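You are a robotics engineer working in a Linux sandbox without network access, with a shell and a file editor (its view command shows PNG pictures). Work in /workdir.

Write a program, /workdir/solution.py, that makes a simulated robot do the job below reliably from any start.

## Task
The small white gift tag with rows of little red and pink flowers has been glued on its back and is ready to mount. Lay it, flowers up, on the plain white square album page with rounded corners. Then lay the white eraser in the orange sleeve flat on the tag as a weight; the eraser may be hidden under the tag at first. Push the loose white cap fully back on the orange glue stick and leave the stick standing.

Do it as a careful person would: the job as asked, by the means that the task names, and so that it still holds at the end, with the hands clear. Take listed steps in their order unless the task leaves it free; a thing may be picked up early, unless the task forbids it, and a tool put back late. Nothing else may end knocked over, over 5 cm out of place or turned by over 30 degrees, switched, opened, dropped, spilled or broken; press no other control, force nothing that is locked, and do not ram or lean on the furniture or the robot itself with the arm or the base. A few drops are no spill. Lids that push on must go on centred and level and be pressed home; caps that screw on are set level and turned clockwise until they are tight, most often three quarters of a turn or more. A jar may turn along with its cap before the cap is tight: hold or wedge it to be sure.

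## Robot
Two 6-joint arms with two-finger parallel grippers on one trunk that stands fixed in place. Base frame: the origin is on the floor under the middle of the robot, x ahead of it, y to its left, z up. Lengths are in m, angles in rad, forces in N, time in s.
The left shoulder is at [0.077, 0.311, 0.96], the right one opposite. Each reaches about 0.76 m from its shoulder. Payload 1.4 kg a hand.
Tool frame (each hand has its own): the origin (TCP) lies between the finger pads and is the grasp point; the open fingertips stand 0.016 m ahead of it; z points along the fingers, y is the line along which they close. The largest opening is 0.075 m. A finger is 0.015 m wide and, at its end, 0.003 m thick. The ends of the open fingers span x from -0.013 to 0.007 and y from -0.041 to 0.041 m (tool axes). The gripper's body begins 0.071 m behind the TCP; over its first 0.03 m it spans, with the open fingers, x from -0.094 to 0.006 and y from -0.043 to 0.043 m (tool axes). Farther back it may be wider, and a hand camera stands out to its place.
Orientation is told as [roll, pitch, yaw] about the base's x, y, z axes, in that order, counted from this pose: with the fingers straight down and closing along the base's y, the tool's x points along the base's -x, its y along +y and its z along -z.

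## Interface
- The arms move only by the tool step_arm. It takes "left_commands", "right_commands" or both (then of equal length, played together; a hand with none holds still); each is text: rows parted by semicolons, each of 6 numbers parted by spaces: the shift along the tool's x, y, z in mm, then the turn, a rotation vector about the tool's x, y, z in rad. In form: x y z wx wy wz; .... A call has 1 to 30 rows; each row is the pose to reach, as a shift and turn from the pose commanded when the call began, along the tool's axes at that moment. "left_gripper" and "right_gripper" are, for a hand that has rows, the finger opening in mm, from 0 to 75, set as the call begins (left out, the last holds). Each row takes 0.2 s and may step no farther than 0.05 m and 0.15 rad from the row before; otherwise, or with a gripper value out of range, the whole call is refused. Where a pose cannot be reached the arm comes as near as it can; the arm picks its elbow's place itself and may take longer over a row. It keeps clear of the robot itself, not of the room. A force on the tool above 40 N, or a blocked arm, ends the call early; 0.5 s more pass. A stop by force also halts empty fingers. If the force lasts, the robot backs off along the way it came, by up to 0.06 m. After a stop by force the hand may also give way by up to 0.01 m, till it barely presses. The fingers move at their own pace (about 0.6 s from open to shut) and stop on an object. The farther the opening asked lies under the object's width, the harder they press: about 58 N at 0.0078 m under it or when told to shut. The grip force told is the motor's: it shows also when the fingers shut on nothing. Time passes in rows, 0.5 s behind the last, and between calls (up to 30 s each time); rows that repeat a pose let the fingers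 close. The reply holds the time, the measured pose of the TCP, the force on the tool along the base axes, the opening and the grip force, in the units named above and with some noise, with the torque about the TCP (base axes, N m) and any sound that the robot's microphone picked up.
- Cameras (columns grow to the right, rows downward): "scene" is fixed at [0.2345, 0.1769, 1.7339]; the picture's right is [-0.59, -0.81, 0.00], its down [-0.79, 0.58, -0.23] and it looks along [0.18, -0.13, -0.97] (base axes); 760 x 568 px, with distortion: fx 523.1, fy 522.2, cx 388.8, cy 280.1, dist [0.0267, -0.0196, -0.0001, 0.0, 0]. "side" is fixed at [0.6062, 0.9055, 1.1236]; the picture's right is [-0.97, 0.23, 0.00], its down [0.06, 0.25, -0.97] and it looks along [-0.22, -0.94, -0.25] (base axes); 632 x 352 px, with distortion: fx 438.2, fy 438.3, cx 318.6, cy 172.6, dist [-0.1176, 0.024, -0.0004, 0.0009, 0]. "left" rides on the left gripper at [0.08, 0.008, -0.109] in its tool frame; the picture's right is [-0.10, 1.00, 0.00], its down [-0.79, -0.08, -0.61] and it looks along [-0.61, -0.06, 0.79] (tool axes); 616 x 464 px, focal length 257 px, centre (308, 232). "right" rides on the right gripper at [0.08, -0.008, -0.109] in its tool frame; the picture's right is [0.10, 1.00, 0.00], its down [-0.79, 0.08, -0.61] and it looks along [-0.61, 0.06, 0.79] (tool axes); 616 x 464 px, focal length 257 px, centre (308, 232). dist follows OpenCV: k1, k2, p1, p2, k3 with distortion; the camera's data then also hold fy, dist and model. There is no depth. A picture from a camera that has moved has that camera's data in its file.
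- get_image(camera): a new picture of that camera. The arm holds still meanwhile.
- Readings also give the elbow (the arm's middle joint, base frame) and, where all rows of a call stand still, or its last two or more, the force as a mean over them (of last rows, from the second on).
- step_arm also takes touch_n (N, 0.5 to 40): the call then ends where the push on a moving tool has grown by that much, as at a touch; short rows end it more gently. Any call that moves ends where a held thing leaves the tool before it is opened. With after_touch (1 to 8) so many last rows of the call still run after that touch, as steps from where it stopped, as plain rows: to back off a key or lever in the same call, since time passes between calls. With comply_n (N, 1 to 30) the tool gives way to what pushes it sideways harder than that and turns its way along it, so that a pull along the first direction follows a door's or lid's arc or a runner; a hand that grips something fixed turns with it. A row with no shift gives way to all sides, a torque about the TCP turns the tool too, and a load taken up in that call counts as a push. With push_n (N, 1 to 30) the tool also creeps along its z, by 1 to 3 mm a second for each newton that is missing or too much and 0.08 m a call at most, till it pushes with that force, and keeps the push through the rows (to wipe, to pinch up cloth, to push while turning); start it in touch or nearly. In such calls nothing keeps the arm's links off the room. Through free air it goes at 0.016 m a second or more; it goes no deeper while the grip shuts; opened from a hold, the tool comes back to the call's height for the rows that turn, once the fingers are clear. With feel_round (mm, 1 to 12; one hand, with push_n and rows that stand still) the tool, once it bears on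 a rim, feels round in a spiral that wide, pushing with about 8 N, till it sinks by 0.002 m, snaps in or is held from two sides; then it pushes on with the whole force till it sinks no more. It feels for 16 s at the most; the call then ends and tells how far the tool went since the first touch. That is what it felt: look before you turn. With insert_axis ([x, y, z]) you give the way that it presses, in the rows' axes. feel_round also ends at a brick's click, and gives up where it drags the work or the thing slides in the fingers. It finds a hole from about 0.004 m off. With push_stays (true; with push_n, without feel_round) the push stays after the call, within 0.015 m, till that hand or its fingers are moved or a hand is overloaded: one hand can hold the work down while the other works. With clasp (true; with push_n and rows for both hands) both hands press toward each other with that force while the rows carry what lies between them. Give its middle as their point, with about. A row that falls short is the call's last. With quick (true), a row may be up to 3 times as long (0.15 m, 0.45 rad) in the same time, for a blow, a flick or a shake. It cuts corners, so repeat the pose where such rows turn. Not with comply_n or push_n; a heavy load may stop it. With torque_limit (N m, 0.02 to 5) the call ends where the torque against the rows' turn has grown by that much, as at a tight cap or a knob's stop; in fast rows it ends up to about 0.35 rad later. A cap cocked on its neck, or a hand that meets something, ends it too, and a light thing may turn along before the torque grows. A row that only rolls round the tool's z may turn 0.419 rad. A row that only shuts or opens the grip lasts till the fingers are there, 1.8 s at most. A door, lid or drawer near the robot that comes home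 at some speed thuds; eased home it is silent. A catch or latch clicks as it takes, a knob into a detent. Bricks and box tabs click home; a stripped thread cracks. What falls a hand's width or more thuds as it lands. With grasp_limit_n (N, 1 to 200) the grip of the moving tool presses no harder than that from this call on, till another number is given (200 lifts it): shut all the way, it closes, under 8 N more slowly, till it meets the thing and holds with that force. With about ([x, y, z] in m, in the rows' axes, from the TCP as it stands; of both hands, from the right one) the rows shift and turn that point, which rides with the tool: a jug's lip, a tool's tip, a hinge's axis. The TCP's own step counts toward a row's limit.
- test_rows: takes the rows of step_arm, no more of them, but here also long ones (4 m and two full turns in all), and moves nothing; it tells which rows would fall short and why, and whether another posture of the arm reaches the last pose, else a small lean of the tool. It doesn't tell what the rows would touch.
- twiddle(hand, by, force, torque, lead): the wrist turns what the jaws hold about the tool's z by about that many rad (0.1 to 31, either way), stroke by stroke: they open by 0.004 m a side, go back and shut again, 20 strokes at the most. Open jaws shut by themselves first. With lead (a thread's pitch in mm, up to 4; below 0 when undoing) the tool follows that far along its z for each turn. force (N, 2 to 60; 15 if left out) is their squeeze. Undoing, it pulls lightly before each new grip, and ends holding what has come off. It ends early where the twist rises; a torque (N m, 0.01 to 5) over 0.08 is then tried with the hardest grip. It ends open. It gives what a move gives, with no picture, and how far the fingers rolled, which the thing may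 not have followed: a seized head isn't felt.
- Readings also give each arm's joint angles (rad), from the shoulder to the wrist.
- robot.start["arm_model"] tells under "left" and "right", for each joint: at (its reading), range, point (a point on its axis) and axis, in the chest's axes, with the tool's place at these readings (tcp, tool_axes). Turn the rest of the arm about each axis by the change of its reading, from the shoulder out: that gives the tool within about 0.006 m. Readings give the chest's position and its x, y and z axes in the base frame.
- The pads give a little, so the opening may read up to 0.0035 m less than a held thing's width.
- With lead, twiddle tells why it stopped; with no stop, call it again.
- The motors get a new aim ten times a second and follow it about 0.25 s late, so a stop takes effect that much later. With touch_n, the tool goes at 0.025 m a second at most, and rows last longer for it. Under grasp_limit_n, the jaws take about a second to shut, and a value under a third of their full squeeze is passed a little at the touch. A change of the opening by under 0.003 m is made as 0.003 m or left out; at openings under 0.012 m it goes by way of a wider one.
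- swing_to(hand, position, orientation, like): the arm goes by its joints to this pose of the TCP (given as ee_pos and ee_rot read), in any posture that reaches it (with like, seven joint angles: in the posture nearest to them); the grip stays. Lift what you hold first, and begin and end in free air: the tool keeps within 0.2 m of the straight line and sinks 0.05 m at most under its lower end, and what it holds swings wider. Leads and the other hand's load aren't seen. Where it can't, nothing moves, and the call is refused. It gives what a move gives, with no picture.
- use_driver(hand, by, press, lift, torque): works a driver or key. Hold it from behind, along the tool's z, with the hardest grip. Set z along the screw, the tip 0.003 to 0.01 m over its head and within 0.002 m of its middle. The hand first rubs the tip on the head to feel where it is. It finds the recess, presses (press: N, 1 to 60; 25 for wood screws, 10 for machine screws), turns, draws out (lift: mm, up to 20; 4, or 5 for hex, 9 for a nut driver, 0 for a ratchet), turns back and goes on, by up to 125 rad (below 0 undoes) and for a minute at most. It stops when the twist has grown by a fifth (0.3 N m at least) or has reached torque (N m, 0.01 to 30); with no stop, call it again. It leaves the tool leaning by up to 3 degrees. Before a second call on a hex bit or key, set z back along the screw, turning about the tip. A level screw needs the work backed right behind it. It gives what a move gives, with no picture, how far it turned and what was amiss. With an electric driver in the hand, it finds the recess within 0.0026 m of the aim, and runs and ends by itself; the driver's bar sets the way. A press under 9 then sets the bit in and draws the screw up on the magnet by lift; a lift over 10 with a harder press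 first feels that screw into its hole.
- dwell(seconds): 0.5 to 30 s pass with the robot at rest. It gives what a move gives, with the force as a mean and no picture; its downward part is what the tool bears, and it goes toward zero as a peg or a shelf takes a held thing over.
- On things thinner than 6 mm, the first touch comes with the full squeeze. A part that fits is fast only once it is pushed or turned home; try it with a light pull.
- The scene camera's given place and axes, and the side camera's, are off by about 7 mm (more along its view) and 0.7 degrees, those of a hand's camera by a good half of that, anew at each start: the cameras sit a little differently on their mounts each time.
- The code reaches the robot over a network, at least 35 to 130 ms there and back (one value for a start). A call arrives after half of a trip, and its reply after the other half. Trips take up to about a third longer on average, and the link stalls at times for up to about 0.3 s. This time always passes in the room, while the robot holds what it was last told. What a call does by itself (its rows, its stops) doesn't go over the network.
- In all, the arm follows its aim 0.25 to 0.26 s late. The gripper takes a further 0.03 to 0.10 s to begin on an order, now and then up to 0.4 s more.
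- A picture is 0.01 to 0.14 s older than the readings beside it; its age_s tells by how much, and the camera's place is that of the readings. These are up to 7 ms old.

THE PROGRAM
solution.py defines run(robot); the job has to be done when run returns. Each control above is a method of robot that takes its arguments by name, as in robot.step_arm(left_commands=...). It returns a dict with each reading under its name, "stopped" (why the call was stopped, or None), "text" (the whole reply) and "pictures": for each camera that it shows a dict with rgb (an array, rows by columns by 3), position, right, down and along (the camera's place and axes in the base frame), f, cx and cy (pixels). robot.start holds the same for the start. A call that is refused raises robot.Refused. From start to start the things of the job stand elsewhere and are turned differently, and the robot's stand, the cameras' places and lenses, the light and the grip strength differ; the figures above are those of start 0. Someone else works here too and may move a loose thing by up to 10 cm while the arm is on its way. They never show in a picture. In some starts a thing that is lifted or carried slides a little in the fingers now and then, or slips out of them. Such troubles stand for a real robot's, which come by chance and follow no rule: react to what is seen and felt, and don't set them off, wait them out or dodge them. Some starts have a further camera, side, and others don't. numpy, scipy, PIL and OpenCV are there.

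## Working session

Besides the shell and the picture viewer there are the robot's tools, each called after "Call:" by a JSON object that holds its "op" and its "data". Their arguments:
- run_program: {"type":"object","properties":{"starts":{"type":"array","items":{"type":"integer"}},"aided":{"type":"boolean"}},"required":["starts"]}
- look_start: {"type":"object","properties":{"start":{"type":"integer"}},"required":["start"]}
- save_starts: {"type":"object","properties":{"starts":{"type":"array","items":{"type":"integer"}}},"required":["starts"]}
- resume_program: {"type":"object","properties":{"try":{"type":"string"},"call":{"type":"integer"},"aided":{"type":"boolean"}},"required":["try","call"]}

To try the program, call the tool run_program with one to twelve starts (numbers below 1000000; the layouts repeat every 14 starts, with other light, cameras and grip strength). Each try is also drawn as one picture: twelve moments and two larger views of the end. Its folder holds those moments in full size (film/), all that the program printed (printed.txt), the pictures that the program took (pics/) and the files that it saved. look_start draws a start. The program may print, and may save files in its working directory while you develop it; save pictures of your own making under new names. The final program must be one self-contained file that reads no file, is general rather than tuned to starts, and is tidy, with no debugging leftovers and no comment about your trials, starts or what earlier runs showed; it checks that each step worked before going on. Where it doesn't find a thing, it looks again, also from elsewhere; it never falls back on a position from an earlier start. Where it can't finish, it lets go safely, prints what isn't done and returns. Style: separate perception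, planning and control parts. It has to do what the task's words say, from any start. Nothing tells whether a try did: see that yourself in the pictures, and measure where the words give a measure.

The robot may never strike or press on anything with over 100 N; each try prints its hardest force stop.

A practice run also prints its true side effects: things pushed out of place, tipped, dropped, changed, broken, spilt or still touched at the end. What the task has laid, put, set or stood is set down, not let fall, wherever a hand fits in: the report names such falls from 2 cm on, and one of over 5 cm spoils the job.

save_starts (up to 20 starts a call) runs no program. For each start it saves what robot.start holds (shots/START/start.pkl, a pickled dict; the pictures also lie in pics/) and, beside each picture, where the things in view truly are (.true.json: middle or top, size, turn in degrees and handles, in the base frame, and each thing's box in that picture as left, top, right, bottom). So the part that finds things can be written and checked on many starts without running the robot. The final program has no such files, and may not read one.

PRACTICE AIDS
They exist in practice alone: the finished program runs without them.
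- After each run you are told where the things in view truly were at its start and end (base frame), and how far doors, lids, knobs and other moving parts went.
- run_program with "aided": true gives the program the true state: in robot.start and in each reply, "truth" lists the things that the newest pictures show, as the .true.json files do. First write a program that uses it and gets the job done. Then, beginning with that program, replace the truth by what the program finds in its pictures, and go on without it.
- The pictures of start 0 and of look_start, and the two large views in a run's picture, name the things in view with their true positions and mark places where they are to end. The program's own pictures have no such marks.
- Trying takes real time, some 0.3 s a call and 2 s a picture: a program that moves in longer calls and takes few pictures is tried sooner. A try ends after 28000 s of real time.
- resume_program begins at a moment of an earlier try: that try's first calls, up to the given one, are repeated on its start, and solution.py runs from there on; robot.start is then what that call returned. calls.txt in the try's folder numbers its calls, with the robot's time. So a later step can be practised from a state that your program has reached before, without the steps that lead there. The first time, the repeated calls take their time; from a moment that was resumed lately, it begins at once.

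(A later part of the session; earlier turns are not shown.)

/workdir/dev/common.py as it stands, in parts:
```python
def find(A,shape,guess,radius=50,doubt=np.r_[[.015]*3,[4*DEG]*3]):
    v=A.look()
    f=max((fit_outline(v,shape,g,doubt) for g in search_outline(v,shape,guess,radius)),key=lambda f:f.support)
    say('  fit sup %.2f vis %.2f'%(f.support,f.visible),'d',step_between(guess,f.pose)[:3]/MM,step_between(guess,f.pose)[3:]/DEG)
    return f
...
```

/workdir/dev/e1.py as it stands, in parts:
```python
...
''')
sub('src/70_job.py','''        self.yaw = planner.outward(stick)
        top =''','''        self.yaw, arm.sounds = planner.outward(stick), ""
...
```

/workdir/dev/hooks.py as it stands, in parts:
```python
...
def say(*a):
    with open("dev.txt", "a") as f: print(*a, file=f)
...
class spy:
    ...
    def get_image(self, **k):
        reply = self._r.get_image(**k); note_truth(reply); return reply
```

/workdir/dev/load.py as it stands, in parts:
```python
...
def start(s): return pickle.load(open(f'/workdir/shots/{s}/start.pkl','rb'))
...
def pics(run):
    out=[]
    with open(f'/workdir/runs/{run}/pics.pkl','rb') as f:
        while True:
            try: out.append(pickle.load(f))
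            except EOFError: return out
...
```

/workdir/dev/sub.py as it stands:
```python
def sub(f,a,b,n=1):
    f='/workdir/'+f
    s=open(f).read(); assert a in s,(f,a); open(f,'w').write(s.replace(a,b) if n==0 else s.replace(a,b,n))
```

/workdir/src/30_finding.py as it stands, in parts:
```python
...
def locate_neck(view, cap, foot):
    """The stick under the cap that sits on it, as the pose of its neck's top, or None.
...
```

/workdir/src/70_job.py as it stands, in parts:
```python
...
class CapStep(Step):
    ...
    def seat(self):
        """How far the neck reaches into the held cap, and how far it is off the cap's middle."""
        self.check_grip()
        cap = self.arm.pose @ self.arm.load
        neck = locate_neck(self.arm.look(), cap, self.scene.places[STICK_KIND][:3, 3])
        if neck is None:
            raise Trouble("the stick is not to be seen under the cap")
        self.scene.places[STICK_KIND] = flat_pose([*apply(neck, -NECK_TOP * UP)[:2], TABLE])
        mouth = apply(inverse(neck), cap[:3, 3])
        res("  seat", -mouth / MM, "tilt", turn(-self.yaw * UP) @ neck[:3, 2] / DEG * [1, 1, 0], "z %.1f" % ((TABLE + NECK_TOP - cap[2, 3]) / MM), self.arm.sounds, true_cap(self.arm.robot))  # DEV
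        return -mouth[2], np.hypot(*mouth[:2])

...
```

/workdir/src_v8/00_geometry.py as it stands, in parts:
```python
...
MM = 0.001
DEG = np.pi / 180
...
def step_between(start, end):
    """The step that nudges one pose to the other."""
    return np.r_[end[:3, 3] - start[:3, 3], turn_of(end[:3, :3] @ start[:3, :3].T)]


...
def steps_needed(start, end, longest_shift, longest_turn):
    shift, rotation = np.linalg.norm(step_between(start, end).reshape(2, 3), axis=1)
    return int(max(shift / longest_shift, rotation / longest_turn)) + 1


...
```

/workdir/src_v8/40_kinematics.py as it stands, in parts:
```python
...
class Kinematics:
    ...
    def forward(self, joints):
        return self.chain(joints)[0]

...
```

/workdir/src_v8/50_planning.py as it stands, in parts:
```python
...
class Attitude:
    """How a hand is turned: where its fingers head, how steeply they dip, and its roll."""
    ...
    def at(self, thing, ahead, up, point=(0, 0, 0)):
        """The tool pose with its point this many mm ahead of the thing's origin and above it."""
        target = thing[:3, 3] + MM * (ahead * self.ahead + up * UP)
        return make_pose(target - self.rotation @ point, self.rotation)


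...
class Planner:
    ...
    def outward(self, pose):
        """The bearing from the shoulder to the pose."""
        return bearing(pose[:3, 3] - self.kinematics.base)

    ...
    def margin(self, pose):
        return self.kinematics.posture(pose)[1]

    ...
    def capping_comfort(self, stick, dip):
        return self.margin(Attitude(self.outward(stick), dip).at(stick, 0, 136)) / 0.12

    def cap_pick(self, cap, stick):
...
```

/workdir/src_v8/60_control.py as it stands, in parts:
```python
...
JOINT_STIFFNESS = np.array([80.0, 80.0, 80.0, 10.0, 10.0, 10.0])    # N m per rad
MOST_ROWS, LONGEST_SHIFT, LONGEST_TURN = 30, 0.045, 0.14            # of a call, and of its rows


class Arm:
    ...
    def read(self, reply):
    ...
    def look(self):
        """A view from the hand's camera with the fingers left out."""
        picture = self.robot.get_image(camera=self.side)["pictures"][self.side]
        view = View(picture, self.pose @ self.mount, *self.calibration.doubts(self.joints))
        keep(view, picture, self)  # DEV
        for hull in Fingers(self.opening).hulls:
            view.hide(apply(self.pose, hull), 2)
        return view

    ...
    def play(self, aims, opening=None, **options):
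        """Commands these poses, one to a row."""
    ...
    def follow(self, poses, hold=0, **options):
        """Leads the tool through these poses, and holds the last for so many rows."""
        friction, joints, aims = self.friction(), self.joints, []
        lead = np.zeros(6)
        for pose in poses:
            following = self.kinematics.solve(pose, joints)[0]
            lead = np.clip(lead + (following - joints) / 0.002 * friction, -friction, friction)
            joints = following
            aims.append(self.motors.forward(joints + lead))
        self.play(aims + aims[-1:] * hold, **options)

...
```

View /workdir/runs/068_start216/film.png

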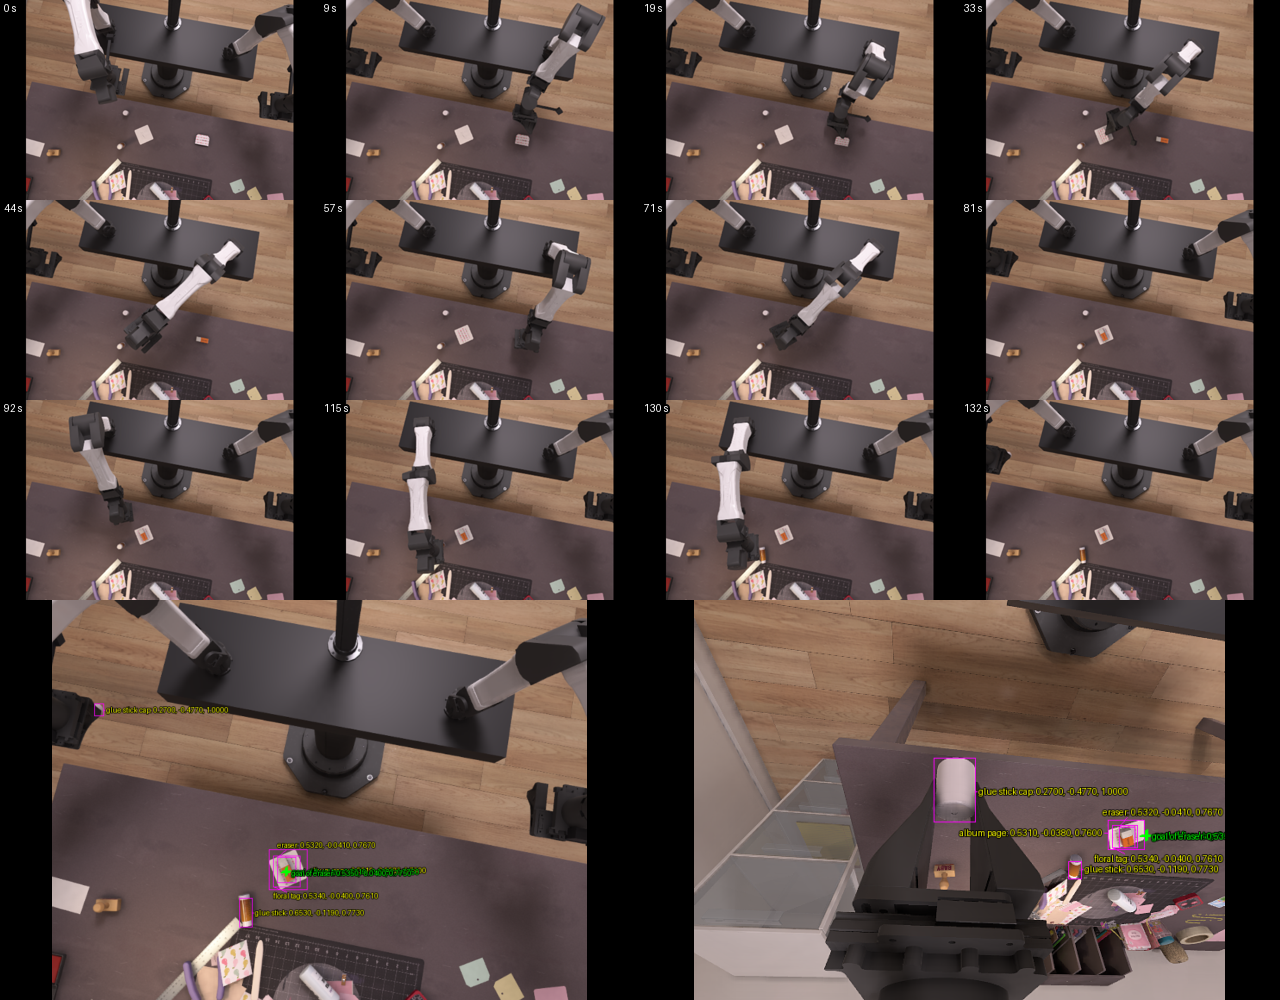

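```bash
cd /workdir; sed -n 1,60p src/40_kinematics.py; cd dev; cat > j.py <<'E'
from load import *
for run in sys.argv[1:]:
    P=pics(run); print(run)
    for i,p in enumerate(P):
        if p['side']=='right' and p['load'] is not None: print('  ',i,p['joints'].round(2),(p['tool'][:3,3]/MM).round(), round(np.arcsin(-p['tool'][2,2])/DEG))
E
python3 j.py 068_start216 068_start230 068_start221; python3 -c "
from load import *
s=start(6); print([(j['range'],) for j in s['arm_model']['right']['joints']] if 'joints' in s['arm_model']['right'] else s['arm_model']['right'])"
```

```text
# ======================================================================================
# Planning: the arm's kinematics and their calibration
# ======================================================================================

class Kinematics:
    """Forward and inverse kinematics of one arm over its six moving joints."""

    def __init__(self, start, side):
        model = start["arm_model"][side]
        limits = np.array(model["range"])
        self.moving = limits[:, 1] > limits[:, 0]
        self.low, self.high = limits[self.moving].T
        self.rest = np.array(model["at"])[self.moving]
        chest = make_pose(start["chest position"], np.array(start["chest axes"]).T)
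        self.points = apply(chest, np.array(model["point"])[self.moving])
        self.axes = unit(np.array(model["axis"])[self.moving] @ chest[:3, :3].T)
        tool_axes = Rotation.from_matrix(np.array(model["tool_axes"]).T).as_matrix()
        self.tool = chest @ make_pose(model["tcp"], tool_axes)
        self.base = self.points[0]

    def chain(self, joints):
        """The tool's pose, and a point and the axis of each joint."""
        motion, points, axes = np.eye(4), [], []
        for point, axis, angle in zip(self.points, self.axes, joints - self.rest):
            points.append(apply(motion, point))
            axes.append(motion[:3, :3] @ axis)
            rotation = turn(axis * angle)
            motion = motion @ make_pose(point - rotation @ point, rotation)
        return motion @ self.tool, np.array(points), np.array(axes)

    def forward(self, joints):
        return self.chain(joints)[0]

    def jacobian(self, joints, point=(0, 0, 0)):
        """The tool's pose, and how the joints shift and turn a point that rides with it."""
        tool, points, axes = self.chain(joints)
        return tool, np.c_[np.cross(axes, apply(tool, point) - points), axes].T

    def solve(self, goal, near):
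        """The joint angles near the given ones that come closest to the goal, and their miss."""
        joints, weights = np.array(near, float), np.array([1, 1, 1, 0.3, 0.3, 0.3])
        for _ in range(40):
            tool, jacobian = self.jacobian(joints)
            miss, jacobian = step_between(tool, goal) * weights, jacobian * weights[:, None]
            step = np.linalg.solve(jacobian.T @ jacobian + 1e-4 * np.eye(6), jacobian.T @ miss)
            step *= min(1.0, 0.4 / max(np.abs(step).max(), 1e-9))
            moved = np.clip(joints + step, self.low, self.high)
            if np.abs(moved - joints).max() < 2e-5:
                break
            joints = moved
        return joints, np.linalg.norm(miss)

    def margin(self, joints):
        """How far the joints are from their limits and the elbow from being stretched out."""
        return min((joints - self.low).min(), (self.high - joints).min(), (joints[2] - 0.45) / 2)

    def posture(self, goal):
        """The usual posture for a pose and its margin, which is negative out of reach."""
        swivel = bearing(goal[:3, 3] - self.base) * self.axes[0, 2]
068_start216
   22 [ 0.38  0.44  2.14 -0.01  1.54 -0.01] [ 436. -142.  788.] 62
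   23 [ 0.29  0.88  0.91  0.77  1.54 -0.  ] [ 602. -129.  895.] 62
   24 [ 0.29  0.55  1.75 -0.11  1.54  0.  ] [ 587. -133.  873.] 40
   25 [ 0.29  0.64  1.61  0.03  1.53 -0.01] [ 604. -128.  861.] 43
   26 [ 0.29  0.65  1.55  0.13  1.54 -0.01] [ 599. -129.  860.] 46
   27 [ 0.3   1.11  0.5   0.97  1.54 -0.02] [ 631. -119.  889.] 61
   28 [ 0.3   1.14  0.52  1.04  1.54 -0.02] [ 609. -125.  862.] 68
068_start230
   22 [ 0.38  0.48  2.06  0.1   1.54 -0.01] [ 437. -143.  787.] 66
   23 [0.28 0.88 0.92 0.78 1.52 0.  ] [ 600. -130.  896.] 63
   24 [ 0.29  0.56  1.7  -0.01  1.53  0.01] [ 585. -135.  873.] 44
   25 [ 0.29  0.62  1.63  0.04  1.53 -0.01] [ 593. -133.  863.] 45
   26 [0.29 0.59 1.67 0.02 1.54 0.  ] [ 585. -135.  862.] 46
   27 [0.29 0.59 1.68 0.01 1.54 0.  ] [ 584. -133.  861.] 46
   28 [0.3  0.99 0.82 0.81 1.54 0.  ] [ 604. -127.  863.] 66
   29 [0.29 1.01 0.8  0.85 1.54 0.  ] [ 601. -128.  859.] 68
   30 [0.29 1.02 0.8  0.83 1.54 0.  ] [ 602. -128.  852.] 68
   31 [0.29 1.01 0.84 0.8  1.54 0.  ] [ 601. -128.  849.] 67
   32 [0.29 1.   0.87 0.78 1.54 0.  ] [ 601. -129.  850.] 67
068_start221
   24 [ 0.27  0.44  2.16  0.02  1.57 -0.01] [ 440. -198.  787.] 62
   25 [ 0.14  0.93  0.84  0.84  1.57 -0.01] [ 621. -224.  894.] 62
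   26 [ 0.13  0.58  1.74 -0.09  1.56 -0.03] [ 606. -229.  873.] 39
   27 [ 0.12  0.62  1.7  -0.08  1.53 -0.09] [ 613. -229.  862.] 40
   28 [ 0.12  1.01  0.82  0.82  1.53 -0.09] [ 629. -227.  859.] 63
   29 [ 0.12  1.02  0.82  0.82  1.54 -0.09] [ 625. -226.  853.] 64
   30 [ 0.12  1.01  0.86  0.79  1.53 -0.09] [ 625. -225.  850.] 64
   31 [ 0.13  1.    0.88  0.77  1.53 -0.09] [ 625. -225.  847.] 63
   32 [ 0.13  0.99  0.9   0.75  1.54 -0.09] [ 625. -224.  848.] 63
{'at': [0.48154, 0.16528, 0.0, 1.59506, 1.36973, 1.56416, 0.48084], 'range': [[-2.58309, 3.01942], [-1.53589, 2.05949], [0.0, 0.0], [0.03491, 3.05433], [-1.53589, 1.53589], [0.03491, 3.10669], [-2.05949, 2.05949]], 'point': [[0.06, -0.3, -0.0409], [0.0777, -0.2907, 0.0], [0.0777, -0.2907, 0.0], [0.1162, -0.2706, 0.2604], [0.3395, -0.1539, 0.2732], [0.3752, -0.1353, 0.1996], [0.3405, -0.1531, 0.1639]], 'axis': [[0.0, 0.0, 1.0], [-0.4632, 0.8863, 0.0], [0.0, 0.0, 0.0], [-0.4632, 0.8863, 0.0], [-0.4632, 0.8863, 0.0], [-0.8862, -0.4631, -0.0116], [0.0071, 0.0113, -0.9999]], 'slides': [False, False, False, False, False, False, False], 'tcp': [0.2974, -0.1517, 0.0326], 'tool_axes': [[-1.0, -0.0007, -0.0071], [-0.0008, 0.9999, 0.0113], [0.0071, 0.0113, -0.9999]]}
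```

```bash
cd /workdir; cat > dev/elb.py <<'E'
import glob,re,sys,pickle,numpy as np
rows=[]
for d in sorted(sum([glob.glob(f'/workdir/runs/{r}_*') for r in sys.argv[1:]],[])):
    t=open(d+'/dev.txt').read(); t=t[t.find('plan move the cap'):]
    dip=re.search(r'\((-?\d+), (\d+)\)',t).group(2)
    tr=[np.array(m.split(),float) for m in re.findall(r'track glue stick \[(.*?)\]',t)]
    seat=np.array(re.search(r'RES   seat \[(.*?)\]',t).group(1).split(),float)
    el=[]
    with open(d+'/pics.pkl','rb') as f:
        while True:
            try: p=pickle.load(f)
            except EOFError: break
            if p['side']=='right' and p['load'] is not None: el.append(p['joints'][2])
    s=int(d.split('start')[1])
    rows.append((min(el),s%14,d[-12:],dip,[round(float(np.hypot(*x[:2])),1) for x in tr[1:4]],seat[1:].round(1).tolist(),t.count('RES SLID')))
for r in sorted(rows): print('%.2f'%r[0],*r[1:])
E
python3 dev/elb.py 063 066 067 068
```

```text
0.50 6 068_start216 62 [14.9, 5.2, 1.9] [1.1, -0.8] 2
0.66 11 /063_start81 62 [4.3, 6.3, 4.1] [-0.1, 1.2] 0
0.67 2 068_start212 66 [1.8, 2.2] [-0.0, 0.1] 3
0.67 5 068_start215 66 [7.0, 2.1] [0.1, 2.2] 2
0.71 11 /066_start95 62 [8.8, 3.7] [0.0, 3.5] 0
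0.72 13 /066_start97 66 [0.0, 2.5] [0.2, 0.4] 0
0.73 13 /063_start83 66 [0.4, 3.2] [0.3, 0.4] 2
0.77 11 067_start207 62 [9.0, 6.0, 3.3] [0.1, 4.3] 0
0.77 13 /063_start69 66 [0.8, 1.8, 0.8] [0.2, 0.8] 0
0.79 13 067_start209 66 [1.4, 0.3] [0.3, 0.1] 0
0.80 6 068_start230 66 [5.5, 6.2, 0.7] [-0.1, 0.9] 2
0.80 2 /066_start86 66 [0.5, 1.9] [0.1, 3.8] 0
0.81 0 067_start210 66 [2.4, 1.6] [0.0, 3.2] 0
0.81 5 /066_start89 66 [9.6, 3.2] [0.0, 0.4] 2
0.81 6 /063_start76 66 [0.4, 3.0, 2.3] [-0.1, 0.7] 2
0.82 11 068_start221 62 [7.6, 4.4] [0.1, 3.0] 0
0.85 6 067_start202 62 [1.3, 1.9, 1.0] [0.7, -1.0] 2
0.86 0 /063_start84 66 [1.5, 0.5, 2.6] [0.1, 4.4] 1
0.92 5 067_start201 66 [11.5, 3.3, 2.9] [0.1, 1.3] 1
0.97 6 068_start244 62 [2.8, 0.8] [-0.0, 1.0] 2
0.99 6 068_start258 62 [2.4, 3.6] [-0.0, 0.8] 2
1.05 6 /066_start90 62 [5.6, 4.2, 1.6] [-0.0, 1.2] 2
1.12 3 068_start213 66 [1.0, 1.2, 1.2] [0.2, 5.0] 0
1.19 3 /066_start87 66 [1.4, 2.5, 1.7] [0.0, 1.4] 0
1.22 12 068_start222 66 [2.5, 1.8] [-0.0, 0.5] 1
1.27 12 /066_start96 66 [3.0, 0.7] [-0.1, 1.6] 0
1.28 12 067_start208 66 [3.0, 1.0] [-0.0, 3.8] 0
1.29 12 /063_start82 66 [1.9, 1.3] [0.0, 1.2] 0
1.39 8 /066_start92 74 [3.7, 3.8, 1.2] [0.0, 6.8] 1
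1.48 8 /063_start78 74 [3.1, 4.7, 1.1] [0.0, 7.0] 0
1.52 8 067_start204 74 [0.7, 3.3] [0.2, 6.6] 0
1.61 7 /066_start91 66 [4.9, 0.7] [-0.0, 0.3] 0
1.63 10 /066_start94 66 [2.0, 1.8] [-0.1, 0.6] 0
1.66 10 067_start206 66 [2.0, 0.6] [-0.1, 2.3] 0
1.66 1 067_start211 66 [2.7, 2.2, 0.3] [-0.2, 1.5] 0
1.66 10 /063_start80 66 [0.6, 2.9] [-0.1, 1.5] 0
1.67 10 068_start220 66 [3.2, 2.8] [0.1, 3.1] 0
1.68 7 067_start203 66 [3.4, 0.9] [-0.2, 2.7] 2
1.70 1 /063_start85 66 [2.4, 1.8, 0.5] [-0.2, 3.6] 1
1.74 7 /063_start77 66 [2.5, 1.7] [0.2, 1.9] 3
1.74 9 068_start219 66 [1.6, 0.8] [0.2, 0.0] 0
1.76 9 067_start205 66 [1.2, 0.1] [0.1, 0.3] 0
1.76 9 /063_start65 66 [2.1, 1.8, 0.5] [0.1, 0.0] 0
1.85 4 /066_start88 66 [2.5, 2.6, 2.4] [-0.3, 4.7] 2
1.86 9 /066_start93 66 [10.7, 2.3, 2.4] [0.4, 5.2] 1
1.86 9 /063_start79 66 [12.7, 2.6, 2.1] [0.1, 3.3] 1
1.93 4 068_start214 66 [0.9, 3.9] [-0.2, 3.9] 2
2.00 4 067_start200 66 [3.4, 1.4] [0.1, 4.0] 1
```

```bash
cd /workdir; cat runs/0[3-6]*/res.txt | grep TROUBLE | sed 's/ tag\[.*//; s/(stopped.*//' | sort | uniq -c | sort -rn | head -20; ls runs | wc -l; cd dev; cat > e2.py <<'E'
from sub import sub
sub('src/60_control.py','''MOST_ROWS, LONGEST_SHIFT, LONGEST_TURN = 30, 0.045, 0.14            # of a call, and of its rows
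''','''MOST_ROWS, LONGEST_SHIFT, LONGEST_TURN = 30, 0.045, 0.14            # of a call, and of its rows
LONGEST_JOINT_TURN = 0.07                                           # in a row, lest the arm sway
''')
sub('src/60_control.py','''        """A view from the hand's camera with the fingers left out."""
        picture = self.robot.get_image(camera=self.side)["pictures"][self.side]
''','''        """A view from the hand's camera, once it has come to rest, with the fingers left out."""
        for count in range(4):
            if count:
                self.play([self.aim])
            before, reply = self.reading, self.robot.get_image(camera=self.side)
            self.read(reply)
            say("    drift", count, np.linalg.norm(step_between(before, self.reading).reshape(2, 3), axis=1) * [1e3, 57.3])  # DEV
            if steps_needed(before, self.reading, 0.4 * MM, 0.15 * DEG) == 1:
                break
        picture = reply["pictures"][self.side]
''')
sub('src/60_control.py','''            joints = following
            aims.append(self.motors.forward(joints + lead))
''','''            count = int(np.abs(following - joints).max() / LONGEST_JOINT_TURN) + 1
            aims += map(self.motors.forward, np.linspace(joints, following, count + 1)[1:] + lead)
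            joints = following
''')
sub('src/70_job.py','''        cap = self.arm.pose @ self.arm.load
        neck = locate_neck(self.arm.look(), cap, self''','''        view, cap = self.arm.look(), self.arm.pose @ self.arm.load
        neck = locate_neck(view, cap, self''')
sub('src/50_planning.py','''        return self.margin(Attitude(self.outward(stick), dip).at(stick, 0, 136)) / 0.12
''','''        """The elbow has to stay well bent, since near full stretch the arm sways and sticks."""
        return (self.margin(Attitude(self.outward(stick), dip).at(stick, 0, 136)) - 0.1) / 0.25
''')
E
python3 e2.py; cd ..; ./mk.sh
```

```text
     25 TROUBLE the floral tag is not to be seen
     24 TROUBLE the eraser has moved
     16 TROUBLE the album page is not to be seen
     12 TROUBLE the left hand does not get to its place
     11 TROUBLE the tag does not lie on the page
     10 TROUBLE the eraser is no longer in its place
      7 TROUBLE the load has slipped out of the fingers
      7 TROUBLE the floral tag is no longer in its place
      7 TROUBLE the album page is no longer in its place
      6 TROUBLE the right arm did not get through 
      6 TROUBLE the cap is no longer in its place
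      4 TROUBLE the glue stick is no longer in its place
      3 TROUBLE the left arm was stopped 
      3 TROUBLE the glue stick is not to be seen
      3 TROUBLE the cap does not go over the neck
      2 TROUBLE the capped glue stick is not to be seen
      1 TROUBLE the tag is not between the fingers
      1 TROUBLE the tag does not get to the middle of the page
      1 TROUBLE the left arm refused a move (it found no way there; nothing moved)
      1 TROUBLE the left arm did not get through 
271
```

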